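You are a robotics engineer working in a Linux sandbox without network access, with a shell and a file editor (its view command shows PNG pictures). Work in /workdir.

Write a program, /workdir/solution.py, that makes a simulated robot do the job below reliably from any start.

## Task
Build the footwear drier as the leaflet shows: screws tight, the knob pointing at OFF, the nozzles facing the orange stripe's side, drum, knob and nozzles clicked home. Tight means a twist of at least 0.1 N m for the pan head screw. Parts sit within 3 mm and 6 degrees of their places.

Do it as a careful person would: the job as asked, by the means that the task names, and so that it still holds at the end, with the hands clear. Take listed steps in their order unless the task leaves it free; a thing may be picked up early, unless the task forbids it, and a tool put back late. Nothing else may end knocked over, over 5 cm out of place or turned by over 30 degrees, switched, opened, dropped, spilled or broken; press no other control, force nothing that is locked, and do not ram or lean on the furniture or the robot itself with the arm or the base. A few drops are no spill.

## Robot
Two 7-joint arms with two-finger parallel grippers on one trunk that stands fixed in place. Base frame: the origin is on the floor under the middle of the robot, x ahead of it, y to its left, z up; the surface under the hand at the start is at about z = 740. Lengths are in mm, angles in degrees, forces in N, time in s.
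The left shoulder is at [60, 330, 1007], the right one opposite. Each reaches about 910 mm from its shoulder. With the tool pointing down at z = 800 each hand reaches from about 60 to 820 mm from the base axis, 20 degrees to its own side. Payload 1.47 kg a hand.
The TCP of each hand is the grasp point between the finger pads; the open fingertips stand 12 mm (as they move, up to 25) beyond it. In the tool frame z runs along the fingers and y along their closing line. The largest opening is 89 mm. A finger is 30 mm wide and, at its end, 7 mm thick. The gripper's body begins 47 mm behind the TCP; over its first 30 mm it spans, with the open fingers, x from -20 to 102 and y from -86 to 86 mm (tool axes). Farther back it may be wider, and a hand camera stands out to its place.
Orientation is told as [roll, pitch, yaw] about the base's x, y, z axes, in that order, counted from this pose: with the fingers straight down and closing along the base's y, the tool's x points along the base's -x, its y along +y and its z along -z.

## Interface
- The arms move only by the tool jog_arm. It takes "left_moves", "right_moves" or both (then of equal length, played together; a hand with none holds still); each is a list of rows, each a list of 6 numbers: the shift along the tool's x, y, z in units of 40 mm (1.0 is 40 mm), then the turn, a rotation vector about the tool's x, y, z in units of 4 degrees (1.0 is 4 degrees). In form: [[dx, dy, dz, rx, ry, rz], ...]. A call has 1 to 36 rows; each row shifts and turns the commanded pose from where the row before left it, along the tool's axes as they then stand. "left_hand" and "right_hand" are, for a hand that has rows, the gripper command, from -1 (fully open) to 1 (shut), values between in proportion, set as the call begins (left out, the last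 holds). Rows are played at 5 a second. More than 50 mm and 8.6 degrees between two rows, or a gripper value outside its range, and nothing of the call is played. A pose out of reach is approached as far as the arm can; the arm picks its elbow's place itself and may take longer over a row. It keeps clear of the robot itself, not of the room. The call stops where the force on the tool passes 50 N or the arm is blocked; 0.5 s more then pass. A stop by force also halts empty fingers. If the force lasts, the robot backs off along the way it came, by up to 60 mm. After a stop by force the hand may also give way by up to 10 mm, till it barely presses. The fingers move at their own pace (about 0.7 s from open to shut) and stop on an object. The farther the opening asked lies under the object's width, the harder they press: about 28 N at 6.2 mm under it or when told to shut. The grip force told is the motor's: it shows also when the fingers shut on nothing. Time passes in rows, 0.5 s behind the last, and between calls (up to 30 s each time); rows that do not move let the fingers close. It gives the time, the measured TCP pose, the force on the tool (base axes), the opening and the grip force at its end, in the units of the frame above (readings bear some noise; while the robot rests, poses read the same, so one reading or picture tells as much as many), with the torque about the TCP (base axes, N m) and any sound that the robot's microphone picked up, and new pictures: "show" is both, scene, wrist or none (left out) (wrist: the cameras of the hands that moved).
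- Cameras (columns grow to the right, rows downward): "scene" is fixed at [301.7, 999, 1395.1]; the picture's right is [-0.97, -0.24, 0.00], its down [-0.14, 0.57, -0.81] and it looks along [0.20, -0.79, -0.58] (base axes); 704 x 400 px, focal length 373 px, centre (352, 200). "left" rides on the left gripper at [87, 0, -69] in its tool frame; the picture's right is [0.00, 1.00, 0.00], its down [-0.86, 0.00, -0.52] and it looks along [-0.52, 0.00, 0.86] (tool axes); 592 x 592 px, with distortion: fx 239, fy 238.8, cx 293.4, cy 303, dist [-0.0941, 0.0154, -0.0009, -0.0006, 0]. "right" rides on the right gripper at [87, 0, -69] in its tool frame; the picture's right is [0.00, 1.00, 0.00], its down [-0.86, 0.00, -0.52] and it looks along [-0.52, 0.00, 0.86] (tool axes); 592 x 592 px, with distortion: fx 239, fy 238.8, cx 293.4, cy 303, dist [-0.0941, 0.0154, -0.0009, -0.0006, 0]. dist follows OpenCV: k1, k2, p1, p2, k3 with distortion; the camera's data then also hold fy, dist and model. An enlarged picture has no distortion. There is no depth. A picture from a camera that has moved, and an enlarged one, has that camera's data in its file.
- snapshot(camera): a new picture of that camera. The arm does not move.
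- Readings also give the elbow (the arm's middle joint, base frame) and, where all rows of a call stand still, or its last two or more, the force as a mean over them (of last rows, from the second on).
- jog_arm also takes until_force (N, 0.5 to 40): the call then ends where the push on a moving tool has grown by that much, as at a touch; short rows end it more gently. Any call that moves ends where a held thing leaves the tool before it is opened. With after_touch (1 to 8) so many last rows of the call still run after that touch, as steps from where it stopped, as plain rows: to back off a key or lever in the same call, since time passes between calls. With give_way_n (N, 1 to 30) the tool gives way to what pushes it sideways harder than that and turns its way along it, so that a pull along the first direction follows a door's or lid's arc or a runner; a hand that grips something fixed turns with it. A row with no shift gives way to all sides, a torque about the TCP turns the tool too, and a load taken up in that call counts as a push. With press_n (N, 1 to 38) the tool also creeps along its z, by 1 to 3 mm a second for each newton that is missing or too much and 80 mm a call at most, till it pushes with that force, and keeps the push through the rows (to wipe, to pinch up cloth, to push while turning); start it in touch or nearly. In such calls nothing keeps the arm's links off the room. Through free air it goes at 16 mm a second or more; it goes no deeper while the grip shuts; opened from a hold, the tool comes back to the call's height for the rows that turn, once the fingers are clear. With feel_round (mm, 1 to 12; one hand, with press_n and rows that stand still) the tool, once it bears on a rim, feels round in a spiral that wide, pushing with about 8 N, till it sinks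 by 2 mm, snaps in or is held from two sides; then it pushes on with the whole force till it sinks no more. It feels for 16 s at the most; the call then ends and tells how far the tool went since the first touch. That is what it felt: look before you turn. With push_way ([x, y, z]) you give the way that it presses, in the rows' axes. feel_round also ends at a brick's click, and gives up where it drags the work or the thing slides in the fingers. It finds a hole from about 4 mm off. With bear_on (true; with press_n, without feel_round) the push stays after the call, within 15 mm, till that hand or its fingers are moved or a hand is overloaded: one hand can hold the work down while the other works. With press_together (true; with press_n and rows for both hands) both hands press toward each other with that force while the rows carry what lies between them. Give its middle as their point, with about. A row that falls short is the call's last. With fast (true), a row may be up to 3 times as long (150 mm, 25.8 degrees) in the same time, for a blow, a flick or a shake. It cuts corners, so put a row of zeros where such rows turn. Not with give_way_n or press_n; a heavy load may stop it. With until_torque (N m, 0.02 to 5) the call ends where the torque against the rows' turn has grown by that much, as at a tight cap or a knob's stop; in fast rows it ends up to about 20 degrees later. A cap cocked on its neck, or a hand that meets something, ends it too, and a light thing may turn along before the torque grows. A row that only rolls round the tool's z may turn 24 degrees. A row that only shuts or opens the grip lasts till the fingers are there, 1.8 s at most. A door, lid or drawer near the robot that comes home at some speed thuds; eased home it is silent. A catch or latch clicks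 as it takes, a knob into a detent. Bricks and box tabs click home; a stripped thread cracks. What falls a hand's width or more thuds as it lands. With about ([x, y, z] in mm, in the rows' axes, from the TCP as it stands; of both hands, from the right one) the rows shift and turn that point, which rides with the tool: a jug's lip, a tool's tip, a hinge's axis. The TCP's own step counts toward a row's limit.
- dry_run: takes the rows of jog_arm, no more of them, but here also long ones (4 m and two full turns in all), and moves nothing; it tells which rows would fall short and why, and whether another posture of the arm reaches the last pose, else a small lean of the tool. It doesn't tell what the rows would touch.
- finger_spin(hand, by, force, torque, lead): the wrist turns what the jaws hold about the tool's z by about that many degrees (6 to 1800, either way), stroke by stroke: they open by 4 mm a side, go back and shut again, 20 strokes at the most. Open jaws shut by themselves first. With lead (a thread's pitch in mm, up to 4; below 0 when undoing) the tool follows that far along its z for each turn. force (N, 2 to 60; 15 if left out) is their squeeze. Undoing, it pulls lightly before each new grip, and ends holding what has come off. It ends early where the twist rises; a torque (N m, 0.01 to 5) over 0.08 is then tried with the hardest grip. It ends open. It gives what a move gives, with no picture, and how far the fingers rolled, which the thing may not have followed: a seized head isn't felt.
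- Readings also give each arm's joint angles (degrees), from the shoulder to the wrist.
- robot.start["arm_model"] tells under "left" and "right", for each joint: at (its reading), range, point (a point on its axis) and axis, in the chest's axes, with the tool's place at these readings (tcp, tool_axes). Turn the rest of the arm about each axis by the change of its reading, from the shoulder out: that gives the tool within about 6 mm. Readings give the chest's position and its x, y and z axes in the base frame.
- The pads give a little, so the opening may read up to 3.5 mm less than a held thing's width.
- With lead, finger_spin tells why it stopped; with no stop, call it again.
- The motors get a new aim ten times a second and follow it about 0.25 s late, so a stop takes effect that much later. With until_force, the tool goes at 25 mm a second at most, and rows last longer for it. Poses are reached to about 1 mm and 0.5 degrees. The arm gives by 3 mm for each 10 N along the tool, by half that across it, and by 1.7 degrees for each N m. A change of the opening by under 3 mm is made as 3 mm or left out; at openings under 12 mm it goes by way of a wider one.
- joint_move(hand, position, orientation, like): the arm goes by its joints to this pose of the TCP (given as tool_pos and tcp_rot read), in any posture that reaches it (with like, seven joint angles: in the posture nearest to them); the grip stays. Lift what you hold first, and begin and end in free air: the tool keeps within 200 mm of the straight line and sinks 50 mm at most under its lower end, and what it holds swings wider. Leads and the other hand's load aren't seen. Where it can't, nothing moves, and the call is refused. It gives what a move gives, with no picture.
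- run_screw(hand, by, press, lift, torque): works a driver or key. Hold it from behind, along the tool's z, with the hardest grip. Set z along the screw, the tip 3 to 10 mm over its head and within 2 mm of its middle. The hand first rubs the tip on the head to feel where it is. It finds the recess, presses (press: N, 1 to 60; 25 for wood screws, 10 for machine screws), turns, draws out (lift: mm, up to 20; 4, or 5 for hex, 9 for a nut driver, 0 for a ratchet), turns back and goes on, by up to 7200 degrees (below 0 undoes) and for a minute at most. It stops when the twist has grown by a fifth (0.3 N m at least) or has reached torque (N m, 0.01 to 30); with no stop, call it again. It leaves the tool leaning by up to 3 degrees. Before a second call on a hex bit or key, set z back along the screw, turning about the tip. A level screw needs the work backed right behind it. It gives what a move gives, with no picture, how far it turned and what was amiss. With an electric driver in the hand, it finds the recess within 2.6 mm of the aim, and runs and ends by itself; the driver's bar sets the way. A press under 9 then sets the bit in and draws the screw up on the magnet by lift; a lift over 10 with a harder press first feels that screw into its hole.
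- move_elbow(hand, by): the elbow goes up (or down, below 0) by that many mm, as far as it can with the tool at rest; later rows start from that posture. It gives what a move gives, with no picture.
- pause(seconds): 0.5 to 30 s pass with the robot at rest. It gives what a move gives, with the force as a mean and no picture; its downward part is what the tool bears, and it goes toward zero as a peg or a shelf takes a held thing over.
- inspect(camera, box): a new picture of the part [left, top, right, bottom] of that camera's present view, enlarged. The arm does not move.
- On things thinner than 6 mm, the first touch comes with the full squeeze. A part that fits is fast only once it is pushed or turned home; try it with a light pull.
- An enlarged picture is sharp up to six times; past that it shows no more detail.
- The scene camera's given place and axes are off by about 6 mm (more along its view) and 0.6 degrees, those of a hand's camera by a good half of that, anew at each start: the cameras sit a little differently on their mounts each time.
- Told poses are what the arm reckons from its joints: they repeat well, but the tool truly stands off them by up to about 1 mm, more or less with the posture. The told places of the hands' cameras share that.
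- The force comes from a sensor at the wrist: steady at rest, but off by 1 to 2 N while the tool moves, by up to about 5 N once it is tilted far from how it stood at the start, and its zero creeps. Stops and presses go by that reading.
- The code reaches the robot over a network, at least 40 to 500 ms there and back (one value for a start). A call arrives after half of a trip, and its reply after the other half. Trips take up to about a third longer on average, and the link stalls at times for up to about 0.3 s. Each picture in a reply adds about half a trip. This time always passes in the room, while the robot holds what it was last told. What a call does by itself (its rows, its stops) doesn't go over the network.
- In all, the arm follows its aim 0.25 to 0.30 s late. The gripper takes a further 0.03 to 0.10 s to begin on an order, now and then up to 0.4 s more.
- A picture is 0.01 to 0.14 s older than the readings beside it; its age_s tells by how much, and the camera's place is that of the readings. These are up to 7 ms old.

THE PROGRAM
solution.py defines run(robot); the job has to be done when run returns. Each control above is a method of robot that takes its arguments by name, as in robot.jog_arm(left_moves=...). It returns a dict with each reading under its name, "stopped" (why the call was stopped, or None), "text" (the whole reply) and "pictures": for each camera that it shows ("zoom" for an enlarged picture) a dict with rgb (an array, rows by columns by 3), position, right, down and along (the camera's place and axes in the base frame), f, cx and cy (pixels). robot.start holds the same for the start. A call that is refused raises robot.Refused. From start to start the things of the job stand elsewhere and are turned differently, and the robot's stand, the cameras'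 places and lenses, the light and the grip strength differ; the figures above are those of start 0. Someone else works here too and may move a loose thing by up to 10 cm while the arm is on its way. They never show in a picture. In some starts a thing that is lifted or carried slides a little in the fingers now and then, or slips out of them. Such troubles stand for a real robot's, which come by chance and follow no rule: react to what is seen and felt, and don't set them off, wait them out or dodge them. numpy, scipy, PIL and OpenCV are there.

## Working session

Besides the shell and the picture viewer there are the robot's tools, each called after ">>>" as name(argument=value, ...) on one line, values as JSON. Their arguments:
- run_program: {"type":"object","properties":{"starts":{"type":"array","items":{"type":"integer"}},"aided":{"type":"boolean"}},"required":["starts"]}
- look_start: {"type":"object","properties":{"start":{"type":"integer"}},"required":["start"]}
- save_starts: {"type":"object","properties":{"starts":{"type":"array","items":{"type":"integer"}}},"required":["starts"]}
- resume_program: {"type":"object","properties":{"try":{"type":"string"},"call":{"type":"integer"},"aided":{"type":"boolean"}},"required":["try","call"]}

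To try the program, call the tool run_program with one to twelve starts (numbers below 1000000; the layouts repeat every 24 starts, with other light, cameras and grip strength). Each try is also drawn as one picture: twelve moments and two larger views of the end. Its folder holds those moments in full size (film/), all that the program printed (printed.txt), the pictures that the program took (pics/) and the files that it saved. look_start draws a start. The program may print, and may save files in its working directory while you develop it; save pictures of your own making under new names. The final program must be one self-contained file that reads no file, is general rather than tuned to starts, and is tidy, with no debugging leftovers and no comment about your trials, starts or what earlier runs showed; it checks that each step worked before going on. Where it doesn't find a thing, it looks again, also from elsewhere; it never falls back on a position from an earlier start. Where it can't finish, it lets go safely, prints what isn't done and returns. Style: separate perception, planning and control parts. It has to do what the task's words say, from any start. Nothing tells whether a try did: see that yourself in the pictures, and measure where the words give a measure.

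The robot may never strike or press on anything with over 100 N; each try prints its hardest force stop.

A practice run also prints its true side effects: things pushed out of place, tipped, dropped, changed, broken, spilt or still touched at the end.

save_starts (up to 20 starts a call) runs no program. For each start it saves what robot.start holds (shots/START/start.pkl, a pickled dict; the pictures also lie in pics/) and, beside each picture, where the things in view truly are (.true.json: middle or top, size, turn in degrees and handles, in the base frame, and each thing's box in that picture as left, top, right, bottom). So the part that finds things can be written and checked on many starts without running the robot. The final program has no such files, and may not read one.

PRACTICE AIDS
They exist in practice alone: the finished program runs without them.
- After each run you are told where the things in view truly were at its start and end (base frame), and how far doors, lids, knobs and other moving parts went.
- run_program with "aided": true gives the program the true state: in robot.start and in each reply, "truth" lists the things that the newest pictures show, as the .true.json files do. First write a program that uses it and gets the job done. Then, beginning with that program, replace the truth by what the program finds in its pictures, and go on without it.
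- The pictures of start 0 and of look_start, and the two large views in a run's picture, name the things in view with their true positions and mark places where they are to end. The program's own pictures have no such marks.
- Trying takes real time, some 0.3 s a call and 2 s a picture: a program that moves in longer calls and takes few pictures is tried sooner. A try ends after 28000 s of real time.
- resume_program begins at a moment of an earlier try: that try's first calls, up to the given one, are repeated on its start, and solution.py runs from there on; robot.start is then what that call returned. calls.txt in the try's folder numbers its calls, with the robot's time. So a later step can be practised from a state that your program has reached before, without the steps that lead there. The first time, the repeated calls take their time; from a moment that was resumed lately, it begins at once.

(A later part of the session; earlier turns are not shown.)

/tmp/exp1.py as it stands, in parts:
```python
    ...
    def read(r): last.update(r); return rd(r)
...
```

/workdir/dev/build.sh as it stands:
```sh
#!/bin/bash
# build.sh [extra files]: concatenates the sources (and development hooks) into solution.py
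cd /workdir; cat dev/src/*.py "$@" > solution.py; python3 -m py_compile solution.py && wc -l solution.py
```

View /tmp/v.png

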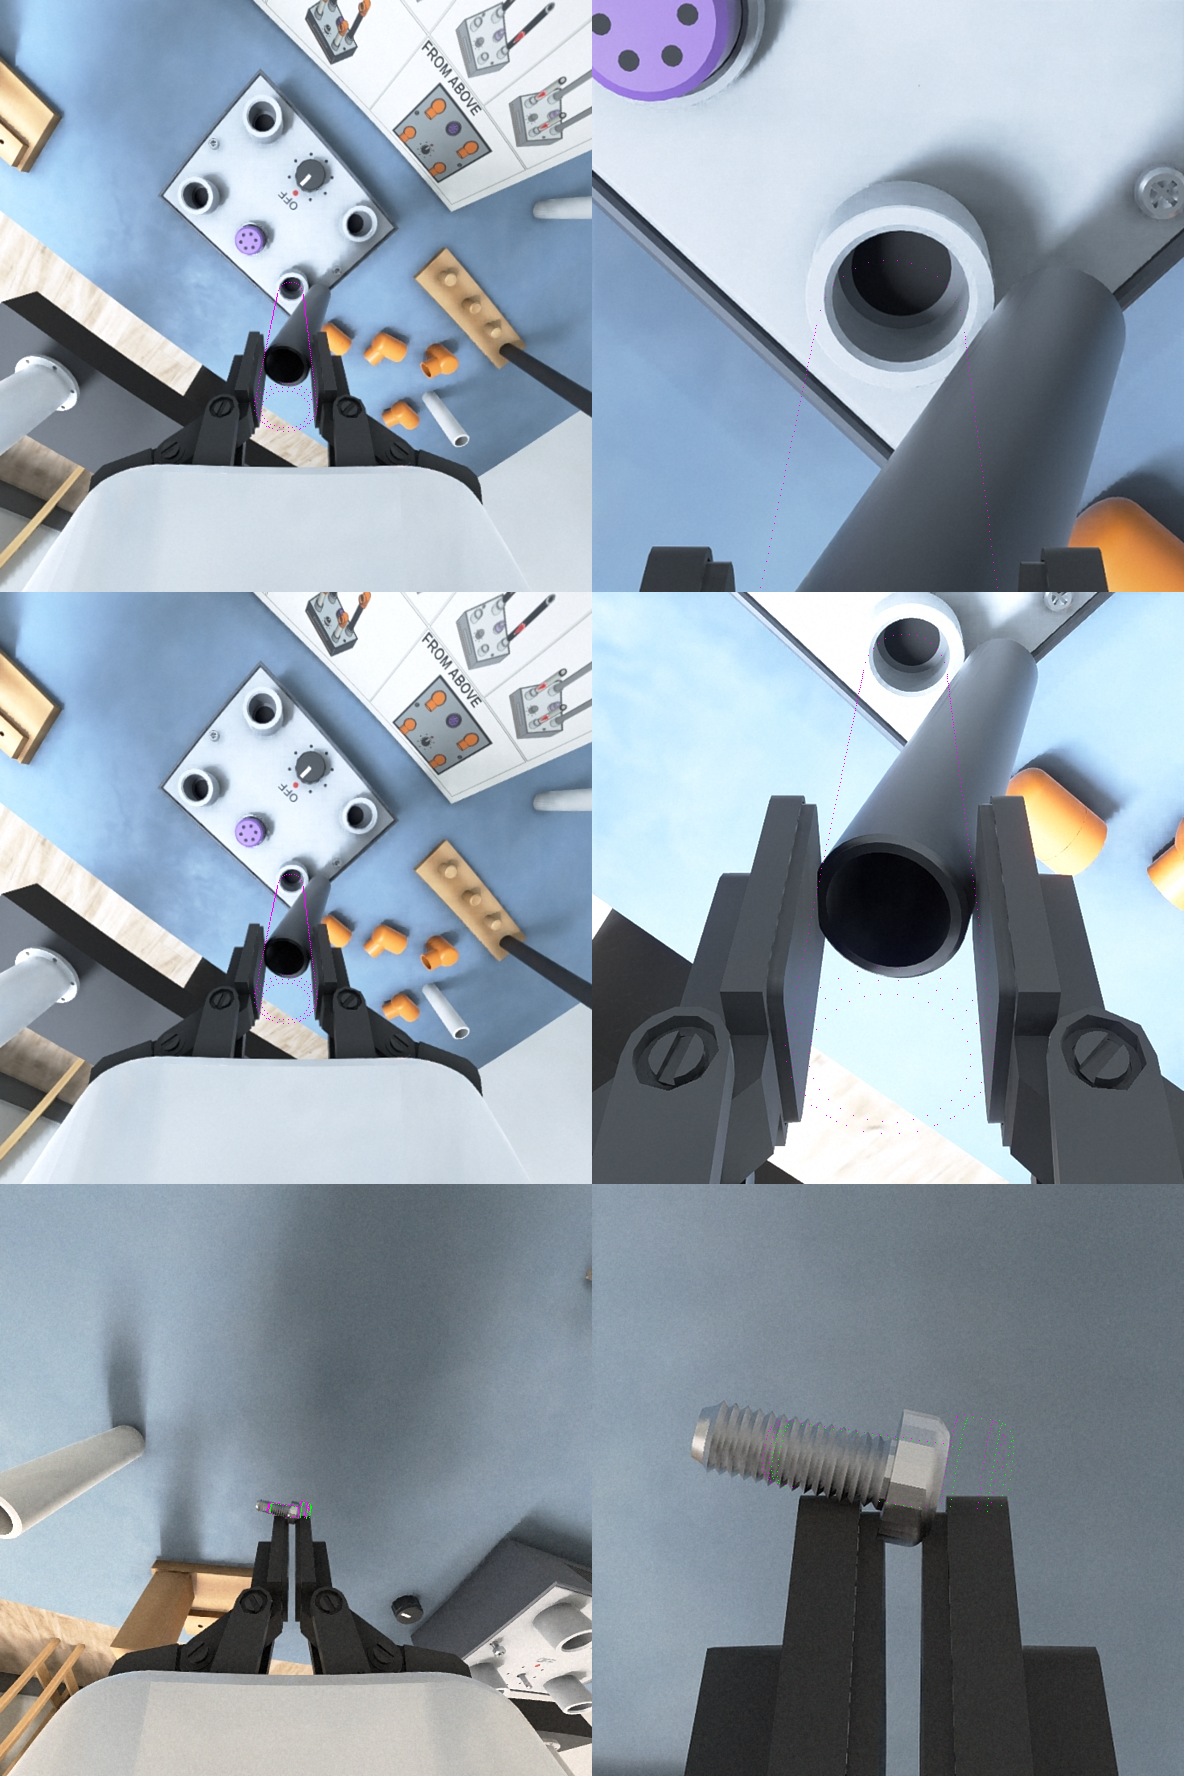

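```bash
cd /workdir; cat dev/src/10_geometry.py; awk 'length>125 {print FILENAME": "FNR": "length}' dev/src/*.py | wc -l; awk 'length>130 {print FILENAME": "FNR": "length}' dev/src/*.py; python3 -m pyflakes --version; python3 -m vulture --version
```

```text
"""Builds the footwear drier that the leaflet shows.

Lengths are in mm, angles in degrees, forces in N. A pose is a 4 x 4 matrix in the robot's base frame.

The file has five parts:
  GEOMETRY    poses, convex solids, and the shapes of the parts and of the gripper
  PERCEPTION  finds those shapes in pictures and keeps a model of the table top
  PLANNING    arm kinematics, collision tests, and the choice of grips, views and free places
  CONTROL     the robot's calls: moving, looking, gripping, pressing
  JOB         the leaflet's steps, each with its check
"""
import collections
import contextlib
import copy
import functools
import itertools

import cv2
import numpy as np
from scipy.spatial import ConvexHull
from scipy.spatial.transform import Rotation

cv2.setNumThreads(1)


# ======================================================================================================
# GEOMETRY
# ======================================================================================================

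X, Y, Z = np.eye(3)
inv = np.linalg.inv
norm = np.linalg.norm


def unit(vector):
    vector = np.asarray(vector, float)
    return vector / np.maximum(norm(vector, axis=-1, keepdims=True), 1e-12)


def frame(axes=np.eye(3), origin=(0, 0, 0)):
    pose = np.eye(4)
    pose[:3, :3], pose[:3, 3] = axes, origin
    return pose


def shift(x=0.0, y=0.0, z=0.0):
    return frame(origin=(x, y, z))


def turn(axis, degrees):
    return frame(Rotation.from_rotvec(np.radians(degrees) * unit(axis)).as_matrix())


def about(point, motion):
    """The same motion, with its turn made about the given point."""
    return shift(*point) @ motion @ shift(*-np.asarray(point, float))


def carry(pose, points):
    return points @ pose[:3, :3].T + pose[:3, 3]


def carry_all(poses, points):
    """The points as each of the poses carries them."""
    return points @ poses[:, :3, :3].transpose(0, 2, 1) + poses[:, None, :3, 3]


def moved(poses, shifts):
    """The poses, each moved by its own shift."""
    poses = poses + np.zeros(np.shape(shifts)[:-1] + (4, 4))
    poses[..., :3, 3] += shifts
    return poses


def shifted(poses, shifts):
    """Each of the poses moved by each of the shifts."""
    return moved(poses, shifts[:, None]).reshape(-1, 4, 4)


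def twist_of(pose):
    """Shift (mm) and rotation vector (degrees) of a pose."""
    return np.r_[pose[:3, 3], np.degrees(Rotation.from_matrix(pose[:3, :3]).as_rotvec())]


def pose_of(twist):
    return frame(Rotation.from_rotvec(np.radians(twist[3:])).as_matrix(), twist[:3])


def varied(pose, pivot, twists):
    """The pose changed by each of the twists, which are made about the pivot."""
    turns = np.tile(np.eye(4), (len(twists), 1, 1))
    turns[:, :3, :3] = Rotation.from_rotvec(np.radians(twists[:, 3:])).as_matrix()
    return moved(turns @ moved(pose, -pivot), pivot + twists[:, :3])


def between(start, end, share):
    """The pose that lies this share of the way along the straight line from start to end."""
    return start @ pose_of(twist_of(inv(start) @ end) * share)


def gap(a, b):
    """Distance and angle between two poses."""
    twist = twist_of(inv(a) @ b)
    return norm(twist[:3]), norm(twist[3:])


def angle_between(a, b):
    return np.degrees(np.arccos(np.clip(unit(a) @ unit(b), -1, 1)))


def swing(a, b):
    """The smallest turn that takes direction a to direction b."""
    axis = np.cross(a, b)
    if norm(axis) < 1e-9:
        axis = np.cross(a, X if abs(unit(a)[0]) < 0.9 else Y)
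    return turn(axis, angle_between(a, b))


def heading(direction):
    return np.degrees(np.arctan2(direction[1], direction[0]))


def bearing(degrees):
    return np.array([np.cos(np.radians(degrees)), np.sin(np.radians(degrees)), 0.0])


def wrap(degrees):
    return (degrees + 180) % 360 - 180


def lathe(*profile, at=(0, 0), sides=32):
    """Corners of a round body about an upright axis, from (radius, height) pairs."""
    ring = np.array([bearing(360 * k / sides) for k in range(sides)])
    return np.vstack([ring * radius + (*at, height) for radius, height in profile])


def slab(*profile, at=(0, 0)):
    """Corners of an oblong body, from (length, width, height) triples."""
    ring = np.array([(1, 1, 0), (-1, 1, 0), (-1, -1, 0), (1, -1, 0)]) / 2
    return np.vstack([ring * (length, width, 0) + (*at, height) for length, width, height in profile])


def along_lines(starts, ends, spacing):
    """Points spread over straight lines, and the index of each point's line."""
    counts = np.maximum(1, np.round(norm(ends - starts, axis=1) / spacing)).astype(int)
    line = np.repeat(np.arange(len(starts)), counts)
    share = (np.arange(counts.sum()) - (np.cumsum(counts) - counts)[line] + 0.5) / counts[line]
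    return starts[line] + share[:, None] * (ends - starts)[line], line


class Solid:
    """A convex body, which may have a convex cavity. Sharp ones show their creases."""

    def __init__(self, corners, cavity=None, sharp=True):
        self.hull = ConvexHull(corners)
        self.corners = corners[self.hull.vertices]
        self.planes = np.unique(np.round(self.hull.equations, 5), axis=0)
        self.sharp = sharp
        self.cavity = None if cavity is None else Solid(cavity)
        self.centre = (corners.min(0) + corners.max(0)) / 2
        self.radius = norm(corners - self.centre, axis=1).max()

    def distance(self, points):
        """How far points lie outside the body (a lower bound); below zero inside."""
        outside = (points @ self.planes[:, :3].T + self.planes[:, 3]).max(1)
        return outside if self.cavity is None else np.maximum(outside, -self.cavity.distance(points))

    def _crossing(self, eye, points, grown):
        """The stretch of each ray from the eye (0) to a point (1) that lies within the convex hull."""
        first = self.planes[:, :3] @ eye + self.planes[:, 3] - grown
        slope = (points - eye) @ self.planes[:, :3].T
        slope[np.abs(slope) < 1e-9] = 1e-9
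        at = -first / slope
        return np.where(slope < 0, at, 0).max(1), np.where(slope > 0, at, 9).min(1)

    def hides(self, eye, points, slack):
        """Which points the body hides from the eye; the last stretch (slack) of each ray does not count."""
        rays = points - eye
        lengths = norm(rays, axis=1)
        nearest = np.clip(rays @ (self.centre - eye) / lengths ** 2, 0, 1)
        close = np.flatnonzero(norm(eye + nearest[:, None] * rays - self.centre, axis=1) < self.radius)
        hidden = np.zeros(len(points), bool)
        if len(close):
            enter, leave = self._crossing(eye, points[close], -0.2)
            leave = np.minimum(leave, 1 - slack / lengths[close])
            hit = enter < leave
            if self.cavity is not None:
                free_from, free_to = self.cavity._crossing(eye, points[close], 0.2)
                hit &= (enter < free_from) | (leave > free_to)
            hidden[close] = hit
        return hidden

    def edges(self, spacing):
        """Rows of: a point on an edge, the edge's direction, and the normals of the two faces that meet there."""
        hull = self.hull
        face, corner = np.nonzero(hull.neighbors > np.arange(len(hull.neighbors))[:, None])
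        one, other = hull.equations[face, :3], hull.equations[hull.neighbors[face, corner], :3]
        starts = hull.points[hull.simplices[face, (corner + 1) % 3]]
        ends = hull.points[hull.simplices[face, (corner + 2) % 3]]
        real = (one * other).sum(1) < 0.99999
        points, line = along_lines(starts[real], ends[real], spacing)
        return np.c_[points, unit(ends - starts)[real][line], one[real][line], other[real][line]]

    def frame_points(self):
        return np.vstack([self.corners, self.edges(25)[:, :3]])

    def skin(self, spacing):
        """Points spread evenly over the surface."""
        pieces = []
        for a, b, c in self.hull.points[self.hull.simplices]:
            count = int(np.ceil(2 * max(norm(b - a), norm(c - a), norm(c - b)) / spacing))
            i, j = np.nonzero(np.add.outer(np.arange(count + 1), np.arange(count + 1)) <= count)
            pieces.append(a + np.outer(i / count, b - a) + np.outer(j / count, c - a))
        points = np.vstack(pieces)
        points = points[np.unique(np.round(points / spacing), axis=0, return_index=True)[1]]
        if self.cavity is not None:
            points = np.vstack([points, self.cavity.skin(spacing)])
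            points = points[self.distance(points) < 0.05]
        return points


class Shape:
    """Solids that make up one thing, with the closed lines (rims, marks) that show on them, true to some tolerance."""

    def __init__(self, solids, lines=(), spacing=2.0, tolerance=0.35):
        self.solids, self.spacing, self.tolerance = solids, spacing, tolerance
        self.corners = np.vstack([solid.corners for solid in solids] or lines)
        self.centre = (self.corners.min(0) + self.corners.max(0)) / 2
        self.radius = norm(self.corners - self.centre, axis=1).max()
        edges = [solid.edges(spacing) for solid in solids]
        creases = [solid.sharp & ((e[:, 6:9] * e[:, 9:]).sum(1) < 0.9) for solid, e in zip(solids, edges)]
        for loop in lines:
            ends = np.roll(loop, -1, axis=0)
            points, line = along_lines(loop, ends, spacing)
            edges.append(np.c_[points, unit(ends - loop)[line], np.zeros((len(points), 6))])
            creases.append(np.ones(len(points), bool))
        self.edges, self.creases = np.vstack(edges), np.concatenate(creases)

    def skin(self):
        points = np.vstack([solid.skin(1.5 * self.spacing) for solid in self.solids])
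        return np.random.default_rng(0).permutation(points[self.distance(points) > -0.3])

    def distance(self, points):
        return np.min([solid.distance(points) for solid in self.solids], axis=0)

    def outline(self, eye):
        """Points and directions of the edges that face the eye: creases and the silhouette."""
        toward = eye - self.edges[:, :3]
        one, other = (toward * self.edges[:, 6:9]).sum(1) >= 0, (toward * self.edges[:, 9:]).sum(1) >= 0
        shown = (one != other) | (self.creases & one)
        return self.edges[shown, :3], self.edges[shown, 3:6]


class Body:
    """A shape at a pose."""

    def __init__(self, shape, pose):
        self.shape, self.pose = shape, pose

    @property
    def centre(self):
        return carry(self.pose, self.shape.centre)

    def skin(self):
        return carry(self.pose, self.shape.skin)

    def depth_of(self, points):
        """How deep the points lie in the body; below zero outside."""
        local = carry(inv(self.pose), points)
        depth = self.shape.radius - norm(local - self.shape.centre, axis=1)
        near = depth > -20
        depth[near] = -self.shape.distance(local[near])
        return depth

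    def hides(self, eye, points, slack=1.5):
        back = inv(self.pose)
        eye, points = carry(back, eye), carry(back, points)
        rays = points - eye
        nearest = np.clip(rays @ (self.shape.centre - eye) / (rays * rays).sum(1), 0, 1)
        hidden = np.zeros(len(points), bool)
        close = np.flatnonzero(norm(eye + nearest[:, None] * rays - self.shape.centre, axis=1) < self.shape.radius)
        for solid in self.shape.solids:
            if not len(close):
                break
            hit = solid.hides(eye, points[close], slack)
            hidden[close[hit]] = True
            close = close[~hit]
        return hidden


18
dev/src/25_kinds.py: 63: 133
dev/src/35_search.py: 452: 135
dev/src/50_planning.py: 55: 132
dev/src/50_planning.py: 258: 135
python3.13: No module named pyflakes
python3.13: No module named vulture
```

```bash
cd /workdir; cat dev/src/35_search.py
```

```text
# Each colour's hues, as the logarithms of red to green and of blue to green, counted from the table's own.
HUES = {"table": [(0, 0), (-0.06, 0.05)], "grey": [(0.09, -0.06), (0.15, -0.15)],
        "blue": [(-0.2, 0.2), (-0.35, 0.33)], "purple": [(0.22, 0.22), (0.38, 0.42)],
        "red": [(0.5, -0.12), (0.9, -0.15)], "green": [(-0.08, -0.26), (-0.3, -0.42)],
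        "yellow": [(0.19, -0.6), (0.27, -1.0), (0.33, -1.6)], "wood": [(0.33, -0.42), (0.42, -0.55)],
        "orange": [(0.58, -0.72), (0.66, -0.95), (0.9, -1.4)]}
COLOURS = [*HUES, "dark", "pale", "shade", "beyond"]


def is_one_of(labels, colours):
    wanted = sum(1 << COLOURS.index(colour) for colour in set(colours))
    return (np.uint16(wanted) >> labels) & 1 > 0


def hues_of(view):
    """For each pixel its hue and the logarithm of its brightness."""
    logs = np.log(cv2.GaussianBlur(view.rgb.astype(np.float32), (0, 0), 0.7) + 8)
    return logs[..., ::2] - logs[..., 1:2], logs.mean(2)


def table_hue(views):
    """The commonest hue on the middle of the table."""
    points = box(np.arange(450, 780, 8), np.arange(-300, 700, 8), (TABLE,))
    hues = np.vstack([view.sample(hues_of(view)[0], points[view.sees(points)]) for view in views])
    centre = np.median(hues, axis=0)
    return np.median(hues[norm(hues - centre, axis=1) < 0.06], axis=0)


def label_colours(view, table):
    """Gives each pixel a colour. Greys are graded by their brightness against the table's."""
    hues, light = hues_of(view)
    owners = np.array([index for index, group in enumerate(HUES.values()) for _ in group], np.uint8)
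    known = np.vstack(list(HUES.values())) + table
    labels = owners[(hues @ (2 * known.T) - (known ** 2).sum(1)).argmax(2)]
    bare = is_one_of(labels, ["table"])
    light = light - (np.percentile(light[bare], 60) if bare.mean() > 0.05 else np.log(150))
    level = np.clip(100 * light + 170, 0, 255).astype(np.uint8)
    speck = bare & (cv2.absdiff(level, cv2.medianBlur(level, 2 * int(view.focal[0] / 32) + 1)) > 11)
    labels[speck] = COLOURS.index("grey")
    grey, bare = is_one_of(labels, ["grey"]), bare & ~speck
    labels[grey & (light > 0.1)] = COLOURS.index("pale")
    labels[bare & (light < -0.35)] = COLOURS.index("shade")
    labels[(grey & (light < -0.4)) | (bare & (light < -0.9))] = COLOURS.index("dark")
    view.labels = labels


def covered(view, *clouds):
    """The pixels within the outlines of clouds of points."""
    mask = np.zeros(view.rgb.shape[:2], np.uint8)
    for points in clouds:
        points = points[view.depth(points) > 0.3 * norm(points - view.eye, axis=1)]
        if len(points) > 2:
            cv2.fillConvexPoly(mask, cv2.convexHull(np.rint(view.project(points)).astype(np.int32)), 1)
    return mask


def silhouette(body, view):
    return covered(view, *(carry(body.pose, solid.frame_points) for solid in body.shape.solids))


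def grown(mask, pixels):
    return cv2.dilate(mask, np.ones((2 * pixels + 1,) * 2, np.uint8)) > 0


def blurred(field, pixels):
    return (cv2.GaussianBlur(field.real, (0, 0), pixels) + 1j * cv2.GaussianBlur(field.imag, (0, 0), pixels)).astype(np.complex64)


def explained(view, things):
    """The pixels that the hands, the known things and their shadows, or the room beyond the table account for."""
    mask = is_one_of(view.labels, ["beyond"])
    for screen in view.screens:
        mask |= grown(silhouette(screen, view), 2)
    for thing in things:
        shown = silhouette(thing, view)
        left, top, width, height = cv2.boundingRect(shown)
        part = np.s_[max(top - 9, 0):top + height + 9, max(left - 9, 0):left + width + 9]
        shown, labels = shown[part], view.labels[part]
        mask[part] |= grown(shown, 2) & is_one_of(labels, thing.kind.colours + thing.kind.also)
        mask[part] |= grown(shown, 2) & grown(1 - shown, 2) & is_one_of(labels, ("grey", "pale", "wood"))
        mask[part] |= grown(shown, 5) & grown(1 - shown, 2) & is_one_of(labels, ["dark"])
        mask[part] |= grown(shown, 8) & is_one_of(labels, ["shade"])
    return mask


class Search:
    """Looks for one kind of thing among the known ones, by how well its skin falls on pixels of its colours."""

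    def __init__(self, kind, views, known, riders=()):
        self.kind, self.views, self.known, self.riders = kind, views, known, riders       # riders: in the thing's frame
        self.mapped = [view for view in views if view.labels is not None]
        self.free = [self._free(view) for view in self.mapped]
        self.skin = self._worth(kind.colours)
        self.marks = kind.marks and self._worth(kind.marks[1].split())

    def _free(self, view):
        """How far each pixel is free to show the thing. What has the drier's colours may still lie on the drier."""
        drier = [thing for thing in self.known if thing.kind in (CASE, PLATE)]
        others = [thing for thing in self.known if thing not in drier]
        return np.where(explained(view, drier), np.float32(0.35), np.float32(1)) * ~explained(view, others)

    def _worth(self, colours):
        """For each view, what each pixel says for the thing (real part), and that it was seen (imaginary part)."""
        maps = [np.where(is_one_of(view.labels, colours), 1.0, np.where(is_one_of(view.labels, ["table"]), -1, -0.3))
                for view in self.mapped]
        return [(cv2.GaussianBlur(worth * mask, (0, 0), 0.8) + 1j * (0.5 + 0.5 * mask)).astype(np.complex64)
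                for worth, mask in zip(maps, self.free)]

    def _mean(self, maps, points):
        total, points = np.zeros(len(points), complex), points.astype(np.float32)
        middles = points[:, :8].mean(1)
        for view, worth in zip(self.mapped, maps):
            near = np.flatnonzero(view.frames(middles, -60))
            total[near] += view.sample(worth, points[near]).mean(1)
        return total.real / (total.imag + 0.2)

    def score(self, poses, detail):
        """From -1 (bare table) to 1 for each pose, judged by so many points. Its colours must end round about."""
        if len(poses) > 3000:
            return np.concatenate([self.score(half, detail) for half in np.array_split(poses, 2)])
        skin = self.kind.shape.skin[:detail]
        score = self._mean(self.skin, carry_all(poses, skin))
        if self.marks:
            score = 0.6 * score + 0.4 * self._mean(self.marks, carry_all(poses, self.kind.marks[0]))
        if self.kind is EASEL:
            return score
        spokes = skin[::3] - self.kind.heart
        around = self._mean(self.skin, carry_all(poses, self.kind.heart + 1.4 * spokes + 8 * unit(spokes)))
        return score - np.clip(around - 0.2, 0, 0.3 if self.kind in PIPES else 1)

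    def _likely(self, hearts, most):
        """The places that show its colours best, within a ring that does not. A screw must be a speck on its own."""
        worth = self._mean(self.skin, hearts[:, None])
        hearts, worth = hearts[worth > 0.1], worth[worth > 0.1]
        ring = np.transpose([self._mean(self.skin, hearts[:, None] + spoke)
                             for spoke in lathe((1.5 * self.kind.shape.radius, 0), sides=16)])
        contrast = worth - np.maximum(ring.max(1) if self.kind is SCREW else ring.mean(1), -0.3)
        best = np.argsort(-contrast)[:most]
        return hearts[best[(contrast[best] > 0.15) | (self.kind is not SCREW)]]

    def _resting(self, spots):
        """Poses at rest on the table, or on a deck of a known thing, at the spots that show its colours."""
        floors = [spots]
        for thing in self.known:
            for deck in thing.kind.decks:
                raised = spots + (thing.pose[2, 3] + deck - TABLE) * Z
                floors.append(raised[thing.depth_of(raised - 3 * Z) > -3])
                floors[0] = floors[0][thing.depth_of(floors[0] + 3 * Z) < 2.5]
        floors, rests = np.vstack(floors), self.kind.rests
        heights = np.round(carry_all(rests, self.kind.heart[None])[:, 0, 2])
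        return np.vstack([shifted(rests[heights == height], self._likely(floors + height * Z, 30000 // len(rests)) - height * Z)
                          for height in np.unique(heights)])

    def _climb(self, poses, step):
        """Shifts and turns each pose on its floor, uphill in ever smaller steps."""
        ways = np.eye(6)[[0, 1, 5]]
        for size in (0.7, 0.7, 0.5, 0.5, 0.35, 0.35, 0.25, 0.15):
            twists = np.vstack([np.zeros(6), ways, -ways]) * size * (step, step, 0, 0, 0, 10)
            trials = np.array([varied(pose, carry(pose, self.kind.heart), twists) for pose in poses])
            scores = self.score(trials.reshape(-1, 4, 4), 200).reshape(len(poses), -1)
            poses = trials[np.arange(len(poses)), scores.argmax(1)]
        return poses, scores.max(1)

    def _distinct(self, poses, scores, most):
        """The best poses that differ from each other in place or in turn."""
        kept = []
        for _ in range(most):
            if len(poses):
                kept.append(poses[scores.argmax()])
                hearts = carry_all(np.r_[kept[-1:], poses], self.kind.heart[None])[:, 0]
                alike = np.einsum("sij,nij->ns", (kept[-1] @ self.kind.spins)[:, :3, :3], poses[:, :3, :3]).max(1)
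                apart = norm((hearts[1:] - hearts[0]) / (0.4 * self.kind.shape.radius, 0.4 * self.kind.shape.radius, 6), axis=1)
                other = (apart > 1) | (alike < 2.85)
                poses, scores = poses[other], (scores - 0.04 * (apart < 3))[other]
        return np.array(kept)

    def _fits_in(self, pose):
        """Whether the thing would neither stick in something there nor, if it is a screw, hang in the air."""
        skin = carry(pose, self.kind.shape.skin[:300])
        depths = np.max([TABLE - skin[:, 2]] + [thing.depth_of(skin) for thing in self.known], axis=0)
        return (skin[:, 2].min() > TABLE - 4 and np.mean(depths[skin[:, 2] > skin[:, 2].mean()] > 2) < 0.1
                and (self.kind is not SCREW or depths.max() > -4))

    def refine(self, pose, slip):
        """Fits the edges, starting from a pose that may be off by slip (mm). Returns a pose and its merit (0 to 1)."""
        spin = np.degrees(slip / self.kind.shape.radius)
        level = self.kind.is_at_rest(pose, 0.5)
        leeway = (slip, slip, 0.3, 0.01, 0.01, spin) if level else (slip, slip, slip, spin, spin, spin)
        riders = [Body(rider.shape, pose @ rider.pose) for rider in self.riders]
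        pose, support = fit(Body(self.kind.shape, pose), self.views, leeway, self.known, riders=riders)
        return pose, support if riders else self._merit(pose, support)

    def _merit(self, pose, support):
        """Weighs colours and edges. Where a part is hidden, or looks like what is behind it, edges of its own must tell."""
        colour, skin = self.score(pose[None], 200)[0], carry(pose, self.kind.shape.skin[:60])
        if self.kind.decks or self.kind is EASEL:
            return 0.35 * colour + 0.65 * support
        seen = np.array([view.sees(skin, self.known) for view in self.mapped])
        alike = np.array([is_one_of(view.sample(view.labels, skin), self.kind.colours) & (view.sample(free, skin) < 1)
                          for view, free in zip(self.mapped, self.free)])
        blending, support = (alike | ~seen).all(0).mean(), support * min(1, seen.any(0).mean() / 0.7)
        if blending > 0.2:
            support += blending * (1.2 * (support - 0.48) - 1.5 * max(0, 0.22 - self._own_edges(pose[None], 2)[0]))
        return 0.35 * colour + 0.65 * support

    def fields(self):
        return [EdgeField(view, self.known) for view in self.mapped]

    def _own_edges(self, poses, level, detail=60):
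        """How well the edges that no known thing accounts for fit each of these poses, which are turned much alike."""
        scores = []
        for field in self.fields:
            if field.view.frames(carry(poses[0], self.kind.heart), -40) or len(poses) > 1:
                points, ways = self.kind.shape.outline(carry(inv(poses[0]), field.view.eye))
                some = np.linspace(0, len(points) - 1, detail).astype(int)
                scores.append(field.score(poses, points[some], ways[some], level))
        return np.mean(scores or [np.zeros(len(poses))], axis=0)

    def _spots(self, region, step):
        spots = box(np.arange(250, 940 + self.kind.shape.radius, step), np.arange(-600, 1000, step), (TABLE,))
        return spots[region(spots)]

    def guesses(self, region):
        """Poses within the region that its colours speak for, and how far (mm) they may be off."""
        step = max(2.5, self.kind.shape.radius / 6)
        poses = self._resting(self._spots(region, step))
        if not len(poses):
            return [], 0
        poses, scores = self._climb(self._distinct(poses, self.score(poses, 50), 20), step)
        possible = region(carry_all(poses, self.kind.heart[None])[:, 0]) & [self._fits_in(pose) for pose in poses]
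        slack, most = (0.4, 14) if self.kind is SCREW else (0.2, 6)
        keep = possible & (scores > scores.max(where=possible, initial=0) - slack)
        return self._distinct(poses[keep], scores[keep], most), max(1.5, step / 4)

    def best(self, region):
        """The likeliest pose within the region (a test of points on the table) and its merit."""
        poses, slip = self.guesses(region)
        results = [self.refine(pose, slip) for pose in poses]
        return max(results + [(np.eye(4), 0.0)], key=lambda result: result[1] - 0.04 * (result[0][2, 2] < 0.9))


class EdgeField:
    """The edges in a view that no known thing accounts for, as complex numbers with twice their normals' angles."""

    BLURS = (5.0, 3.0, 1.5)

    def __init__(self, view, known=()):
        self.view = view
        image = cv2.GaussianBlur(view.rgb.astype(np.float32), (0, 0), 0.8)
        squares = ((cv2.Sobel(image, -1, 1, 0) + 1j * cv2.Sobel(image, -1, 0, 1)) ** 2).sum(2)
        drawn = np.zeros(squares.shape, np.uint8)
        for body in known:
            points = carry(body.pose, body.shape.outline(carry(inv(body.pose), view.eye))[0])
            columns, rows = np.rint(view.project(points[view.sees(points, known)])).astype(int).T
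            drawn[rows, columns] = 1
        field = squares / (np.abs(squares) + 40 ** 2) * ~(explained(view, ()) | grown(drawn, 2))
        self.levels = [blurred(field * np.hypot(blur, 1.2) / 1.6, blur) for blur in self.BLURS]

    def score(self, poses, points, ways, level):
        """From -1 to 1: how well each pose lays the points, whose edges run the given ways, on edges."""
        if len(poses) > 2000:
            return np.concatenate([self.score(half, points, ways, level) for half in np.array_split(poses, 2)])
        points, ends = (carry_all(np.float32(poses), np.float32(cloud)) for cloud in (points, points + ways))
        return -self.view.sample_along(self.levels[level], points, ends).real.mean(1)


def ascend(rate, pose, pivot, spread, trials):
    """Improves a pose by random changes of ever smaller size. Poses are rated at a level of blur."""
    for level, size in ((0, 1), (0, 0.7), (0, 0.5), (1, 0.4), (1, 0.3), (1, 0.2), (2, 0.15), (2, 0.1)):
        poses = varied(pose, carry(pose, pivot), GUESSES[:trials] * spread * size)
        scores = rate(poses, level)
        pose = poses[scores.argmax()]
    return pose, scores.max()


@functools.cache
def orientations(kind):
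    """Poses with the heart at the origin that cover all the ways in which a thing may be turned."""
    round_ = len(kind.spins) >= len(ROUND)
    step = np.clip(np.degrees(8 / kind.shape.radius), 7, 18) if round_ else 18
    heights = np.arange(1 - 1e-3, 0 if kind in PIPES else -1, -np.radians(step) ** 2 / (2 * np.pi))
    axes = [np.sqrt(1 - z * z) * bearing(137.508 * index) + z * Z for index, z in enumerate(heights)]
    spins = [0] if round_ else np.arange(0, 360 / len(kind.spins) - 1, 45 if kind is KNOB else 22.5)
    return np.array([swing(Z, axis) @ turn(Z, spin) @ shift(*-kind.heart) for axis in axes for spin in spins])


class FallenSearch(Search):
    """Looks for a thing that may lean on the known ones in any way, by its colours and by its edges."""

    BUDGET = 600_000                            # poses that are tried

    def __init__(self, kind, views, known):
        super().__init__(kind, views, known)
        self.ground = Relief([thing for thing in known if thing.kind is not NOZZLE or thing.base is None])
        shape = kind.shape
        self.core = np.float32(shape.centre + (shape.skin - shape.centre) * (1 - 6 / np.ptp(shape.corners, axis=0)))

    def _hovering(self, poses, detail):
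        """How far each pose stands above what is under it."""
        return self.ground.room(carry_all(np.float32(poses), self.core[:detail]), Relief.CLOSE)[0] - 2.4

    def _rate(self, poses, level):
        astray = np.clip(0.03 * (np.abs(self._hovering(poses, 200)) - 2.5), 0, 0.25)
        return self.score(poses, 60) + self._own_edges(poses, level) - astray

    def guesses(self, region):
        turns, radius = orientations(self.kind), self.kind.shape.radius
        step = np.clip(radius / 6, 3, 6)
        spots = self._spots(region, step)
        spots[:, 2] -= self.ground.room(spots[:, None], Relief.CLOSE)[0]
        worth = np.max([self._mean(self.skin, (spots + share * radius * Z)[:, None]) for share in (0.15, 0.4, 0.7, 1)], axis=0)
        spots = spots[np.argsort(-worth)[:min(self.BUDGET // len(turns), (worth > 0.1).sum())]]
        if not len(spots):
            return [], 0
        poses, scores = [], []
        for turned in turns:
            trials = moved(turned, spots)
            trials[:, 2, 3] -= self._hovering(trials, 50)
            rates = self.score(trials, 20) + self._own_edges(trials, 0, 20)
            best = np.argsort(-rates)[:12]
            poses.append(trials[best])
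            scores.append(rates[best])
        spread = np.repeat((step, np.clip(np.degrees(step / radius), 5, 14)), 3)
        climbed = [ascend(self._rate, pose, self.kind.heart, spread, 80)
                   for pose in self._distinct(np.vstack(poses), np.concatenate(scores), 30)]
        climbed = [(pose, score) for pose, score in climbed if self._fits_in(pose) and self._is_borne(pose, 7)]
        return self._distinct(*map(np.array, zip(*climbed)), 8) if climbed else [], 1.5

    def _is_borne(self, pose, slack):
        """Whether the thing's heart lies between the points at which it touches, and one of these is on a known thing."""
        skin = carry(pose, self.kind.shape.skin[:600])
        leaning = np.max([np.full(len(skin), -np.inf)] + [thing.depth_of(skin) for thing in self.known], axis=0) > -slack
        touching = skin[leaning | (skin[:, 2] < TABLE + slack)] - carry(pose, self.kind.heart)
        reach = (touching @ lathe((1, 0), sides=16).T).max(0, initial=-np.inf)
        return reach.min() > -slack and (leaning.any() or self.kind.is_at_rest(pose, 2 * slack))

    def refine(self, pose, slip):
        """As a rule a thing rests level on a floor; where it does not, it must be borne and its merit counts for less."""
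        pose, merit = super().refine(pose, slip)
        level = self.kind.levelled(pose)
        floors = [TABLE] + [thing.pose[2, 3] + deck for thing in self.known for deck in thing.kind.decks]
        drop = min(carry(level, self.kind.shape.corners)[:, 2].min() - np.array(floors), key=abs)
        results = [(pose, (merit - 0.06) * self._is_borne(pose, 5))]
        if gap(pose, level)[1] < 20 and abs(drop) < 6:
            results.append(super().refine(shift(z=-drop) @ level, 2.0))
        return max(results, key=lambda result: result[1])


def ripples(view, fine, coarse):
    """An enlarged view's brightness, with only the detail between two sizes (in pixels) left."""
    light = np.sqrt(view.rgb.astype(np.float32).mean(2) + 10)
    return cv2.GaussianBlur(light, (0, 0), fine) - cv2.GaussianBlur(light, (0, 0), coarse)


def fine_detail(view, known):
    """1 where an enlarged view is busy with detail, -1 where it is smooth, and 0 where it shows what is known."""
    ripple = np.abs(ripples(view, *np.multiply((0.12, 0.3), max(view.scale, 6.5))))
    drawn = np.zeros(ripple.shape, np.uint8)
    for body in known:
        points, ways = body.shape.outline(carry(inv(body.pose), view.eye))
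        seen, half = view.sees(carry(body.pose, points), known), ways * body.shape.spacing / 2
        strokes = view.project(carry(body.pose, np.stack([points - half, points + half], 1)[seen]))
        cv2.polylines(drawn, np.rint(strokes).astype(np.int32), False, 1, round(2 * view.scale))
    upright = [thing for thing in known if not thing.kind.decks and view.sees(thing.skin()[:40], known).any()]
    for body in (*view.screens, *upright):
        drawn |= grown(silhouette(body, view), round(view.scale))
    busy = (ripple > max(0.08, 5 * np.median(ripple))) & ~drawn
    for step, size in ((cv2.MORPH_CLOSE, 3.5), (cv2.MORPH_OPEN, 2.5)):
        busy = cv2.morphologyEx(busy, step, cv2.getStructuringElement(cv2.MORPH_ELLIPSE, (round(size * view.scale) | 1,) * 2))
    return np.where(busy, 1, np.float32(drawn) - 1)


def stripes(view):
    """The fine stripes in an enlarged view, as complex numbers with twice their normals' angles."""
    ripple = ripples(view, 0.6, 0.35 * view.scale)
    squares = (cv2.Sobel(ripple, -1, 1, 0) + 1j * cv2.Sobel(ripple, -1, 0, 1)) ** 2
    return blurred(squares / (np.abs(squares) + 0.15), 0.6 * view.scale)


class ScrewSearch(Search):
    """Looks for a screw in enlarged views, in which it shows as a patch of fine detail with a striped shank."""

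    SHANK = box((0,), (0,), np.arange(2, 15, 2))
    PARTS = [solid.skin(2.5) for solid in SCREW.shape.solids]
    LEANS = np.array([turn(Z, yaw) @ turn(Y, tilt) @ shift(z=tilt / 10 - 7.5)
                      for tilt in (13, 25, 40, 55, 68) for yaw in range(0, 360, 20)])

    def __init__(self, views, known):
        super().__init__(SCREW, [view for view in views if view.subject is not None], known)
        self.mapped, self.details = self.views, [fine_detail(view, known) for view in self.views]
        self.skin = [blurred(detail + 0.5j * (1 + np.abs(detail)), 0.7 * view.scale)
                     for view, detail in zip(self.views, self.details)]
        self.stripes = [stripes(view) for view in self.views]
        self.holes = [(carry(thing.pose, np.array(mouth)), depths) for thing in known for mouth, depths in thing.kind.holes]

    def score(self, poses, detail):
        starts, ends = (carry_all(poses, self.SHANK + step * Z) for step in (0, 1))
        thread = [view.sample_along(field, starts, ends).real.mean(1) for view, field in zip(self.views, self.stripes)]
        return self._mean(self.skin, carry_all(poses, SCREW.shape.skin[:detail])) + 0.5 * np.mean(thread, axis=0)

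    def _likely(self, hearts, most):
        worth = self._mean(self.skin, hearts[:, None])
        ring = self._mean(self.skin, hearts[:, None] + lathe((14, 0), sides=12))
        best = np.argsort(ring - worth)[:most]
        return hearts[best[worth[best] > 0]]

    def _on_floors(self, region):
        spots = self._spots(region, 1.5)
        poses = self._resting(spots[self.views[-1].frames(spots, -300)])
        if len(poses):
            poses, scores = self._climb(self._distinct(poses, self.score(poses, 60), 24), 2)
            possible = [self._fits_in(pose) for pose in poses]
            poses = self._distinct(poses[possible], scores[possible], 10)
        return [*poses, *(about(carry(pose, SCREW.shape.centre), turn(Z, 180)) @ pose for pose in poses[:4])]

    def _in_holes(self):
        for mouth, depths in self.holes:
            for poses in (moved(np.eye(4), mouth - np.outer(depths, Z)), moved(self.LEANS, mouth)):
                scores = self.score(poses, 60)
                yield from poses[np.argsort(-scores)[:min(10, (scores > 0.3).sum())]]

    def guesses(self, region):
        return [*self._on_floors(region), *self._in_holes()], 1.5

    def refine(self, pose, slip):
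        """In a hole a screw can only lean or sink. Elsewhere it seldom stands on its tip or on its head."""
        for mouth, _ in self.holes:
            local = carry(inv(pose), mouth)
            if norm(local[:2]) < 1.5 and 0 < local[2] < 18:
                upright = pose[2, 2] > 0.995
                leeway = (0.6, 0.6, 1) + (1 if upright else 7,) * 3
                pose, support = fit(Body(SCREW.shape, pose), self.views, leeway, self.known, pivot=mouth)
                return pose, self._merit(pose, support, local[2]) + 0.04 * upright
        pose, merit = super().refine(pose, slip)
        return pose, merit - 0.1 * (abs(pose[2, 2]) > 0.9)

    def _merit(self, pose, support, sunk=0):
        """Its edges must be in view, its patch must end round about it, and its shank must be striped."""
        parts, verdicts = [carry(pose, part[part[:, 2] >= min(sunk, 16)]) for part in self.PARTS], []
        for view, detail, field in zip(self.views, self.details, self.stripes):
            seen = [view.sees(part, self.known) for part in parts]
            shown = covered(view, *(part[some] for part, some in zip(parts, seen)))
            if shown.any():
                ring = grown(shown, round(3.5 * view.scale)) & ~grown(shown, round(view.scale))
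                across = np.cross(pose[:3, 2], np.cross(unit(view.eye - pose[:3, 3]), pose[:3, 2]))
                crest = carry(pose, self.SHANK) + 2.9 * unit(across)
                thread = view.sample_along(field, crest, crest + pose[:3, 2]).real - 0.4 * norm(across)
                thread *= norm(across) * view.sees(crest, [*self.known, Body(SCREW.shape, pose)])
                verdicts.append((np.concatenate(seen).mean(), detail[shown > 0].mean() - 1 - np.mean(detail[ring] > 0), thread.mean()))
        if not verdicts:
            return 0.0
        in_view, patch, thread = np.transpose(verdicts)
        return support * min(1, in_view.max() / 0.7) + 0.2 * patch.mean() + 0.25 * thread.mean()


def chase(shape, views, former, tilting):
    """Likely poses of a large thing that has been pushed by up to 12 cm, and perhaps tilted, from its upper rims."""
    rims = np.random.default_rng(0).permutation(shape.edges[shape.creases & (np.abs(shape.edges[:, 5]) < 0.1)])
    rims = rims[~Body(shape, np.eye(4)).hides(1e4 * Z, rims[:, :3])]
    fields = [EdgeField(view) for view in views]

    def rate(poses, level, detail=200):
        return sum(field.score(poses, rims[:detail, :3], rims[:detail, 3:6], level) for field in fields)

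    steps = box(np.arange(-120, 121, 8), np.arange(-120, 121, 8), (0, 14)[:1 + tilting])
    turned = np.array([about(carry(former, shape.centre), turn(Z, yaw)) @ former for yaw in range(-48, 49, 4)])
    poses = shifted(turned, steps[norm(steps[:, :2], axis=1) < 125])
    scores = rate(poses, 0, 100)
    for _ in range(8):
        pose = poses[scores.argmax()]
        scores[np.abs((poses - pose)[:, :2] / (0.12, 0.12, 1, 14)).max((1, 2)) < 1] = -np.inf
        yield ascend(rate, pose, shape.centre, (8, 8, 9 * tilting, 6 * tilting, 6 * tilting, 4), 300)[0]


def table_outline(views):
    """The corners of the table top, seen from above."""
    xs, ys = np.arange(150, 1400, 6), np.arange(-800, 1300, 6)
    points = box(xs, ys, (TABLE,))
    bare = sum(view.sample(is_one_of(view.labels, ["table", "shade"]), points) for view in views) > 0
    bare = cv2.morphologyEx(bare.reshape(len(xs), -1).astype(np.uint8), cv2.MORPH_OPEN, np.ones((9, 9), np.uint8))
    _, parts, sizes, _ = cv2.connectedComponentsWithStats(bare)
    large = 1 + np.flatnonzero(sizes[1:, 4] > 0.1 * sizes[1:, 4].max())
    return cv2.boxPoints(cv2.minAreaRect(points[np.isin(parts.ravel(), large), :2].astype(np.float32)))
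```

```bash
cd /workdir; awk 'length>125 {print FILENAME":"FNR": "$0}' dev/src/*.py | sed 's/dev.src.//'; dev/build.sh; python3 - <<'E'
import ast,re,collections
s=open('/workdir/solution.py').read(); t=ast.parse(s)
names=collections.Counter(re.findall(r'[A-Za-z_]\w*',s))
for n in ast.walk(t):
    if isinstance(n,(ast.FunctionDef,ast.ClassDef)) and names[n.name]<2: print('unused def',n.name)
    if isinstance(n,ast.Name) and isinstance(n.ctx,ast.Store) and names[n.id]<2: print('unused var',n.id,n.lineno)
    if isinstance(n,ast.Attribute) and isinstance(n.ctx,ast.Store) and names[n.attr]<2: print('unused attr',n.attr)
for f in ast.walk(t):
    if isinstance(f,ast.FunctionDef):
        loads={n.id for n in ast.walk(f) if isinstance(n,ast.Name) and isinstance(n.ctx,ast.Load)}
        for n in ast.walk(f):
            if isinstance(n,ast.Name) and isinstance(n.ctx,ast.Store) and n.id not in loads and n.id!='_': print('local',f.name,n.id)
        for a in f.args.args:
            if a.arg not in loads and a.arg!='self': print('arg',f.name,a.arg)
E
grep -n "wrap(" solution.py; grep -n -i "start [0-9]\|trial\|truth\|debug\|open(" solution.py | head
```

```text
25_kinds.py:31:         """The pose turned about the heart till it is tilted like the nearest one in which the thing rests on level ground."""
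25_kinds.py:63: PLATE = Kind("plate", plate_shape(), "pale grey", decks=[6], also="dark red", holes=[((*at, 6), (10, 13, 16)) for at in SCREW_HOLES],
25_kinds.py:94: EASEL = Kind("leaflet", easel_shape(), "pale grey", also="dark table blue purple red green yellow wood orange", marks=(np.vstack([
35_search.py:68:     return (cv2.GaussianBlur(field.real, (0, 0), pixels) + 1j * cv2.GaussianBlur(field.imag, (0, 0), pixels)).astype(np.complex64)
35_search.py:153:         return np.vstack([shifted(rests[heights == height], self._likely(floors + height * Z, 30000 // len(rests)) - height * Z)
35_search.py:174:                 apart = norm((hearts[1:] - hearts[0]) / (0.4 * self.kind.shape.radius, 0.4 * self.kind.shape.radius, 6), axis=1)
35_search.py:314:         worth = np.max([self._mean(self.skin, (spots + share * radius * Z)[:, None]) for share in (0.15, 0.4, 0.7, 1)], axis=0)
35_search.py:372:         busy = cv2.morphologyEx(busy, step, cv2.getStructuringElement(cv2.MORPH_ELLIPSE, (round(size * view.scale) | 1,) * 2))
35_search.py:452:                 verdicts.append((np.concatenate(seen).mean(), detail[shown > 0].mean() - 1 - np.mean(detail[ring] > 0), thread.mean()))
40_world.py:190:         """The places near a point that are worth an enlarged view: specks of a screw's colours, and the flat tops of things."""
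40_world.py:198:                 points = carry(thing.pose, thing.shape.skin[np.isin(thing.shape.skin[:, 2].round(1), thing.kind.decks)][:200])
40_world.py:259:         for enough, motions, leeway in ((1, [np.eye(4)], (1.5, 0.4, 5, 1, 6, 1)), (0.58, swings, (2.5, 0.4, 4, 1, step / 2, 1))):
50_planning.py:55:         self.crossing = norm(np.array([self.wrist, self.flange]) - shoulder * (1, -1, 1), axis=2).min(0)     # to the other shoulder
50_planning.py:106:     points = box(*(corner + Relief.CELL * np.arange(0, size, 2) for corner, size in zip(Relief.CORNER, Relief.SIZE)), (TABLE,))
50_planning.py:120:     axes = (Rotation.from_rotvec(share * np.radians(yaw) * Z) * Rotation.from_rotvec(share * tilt)).as_matrix() @ start[:3, :3]
50_planning.py:258:                 + excess(-self.world.inset(points), -110, -40) + (excess(distances, 620, 780) + excess(-distances, -420, -300)).sum(0))
50_planning.py:410:         points = carry(thing.pose, np.vstack([thing.shape.skin[:60], thing.shape.corners[::1 + len(thing.shape.corners) // 40]]))
50_planning.py:416:             in_the_way[thing] = (room.min(1) < np.clip(room[:, 0] - 1, 3, 12)) | (room[:, -1] < np.minimum(room[:, 0] - 1, 25))
3029 solution.py
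unused def wrap
127:def wrap(degrees):
1748:            twists = np.unwrap(posture.twist, period=360)
985:            trials = np.array([varied(pose, carry(pose, self.kind.heart), twists) for pose in poses])
986:            scores = self.score(trials.reshape(-1, 4, 4), 200).reshape(len(poses), -1)
987:            poses = trials[np.arange(len(poses)), scores.argmax(1)]
1094:def ascend(rate, pose, pivot, spread, trials):
1097:        poses = varied(pose, carry(pose, pivot), GUESSES[:trials] * spread * size)
1144:            trials = moved(turned, spots)
1145:            trials[:, 2, 3] -= self._hovering(trials, 50)
1146:            rates = self.score(trials, 20) + self._own_edges(trials, 0, 20)
1148:            poses.append(trials[best])
2256:    def is_open(self):
```

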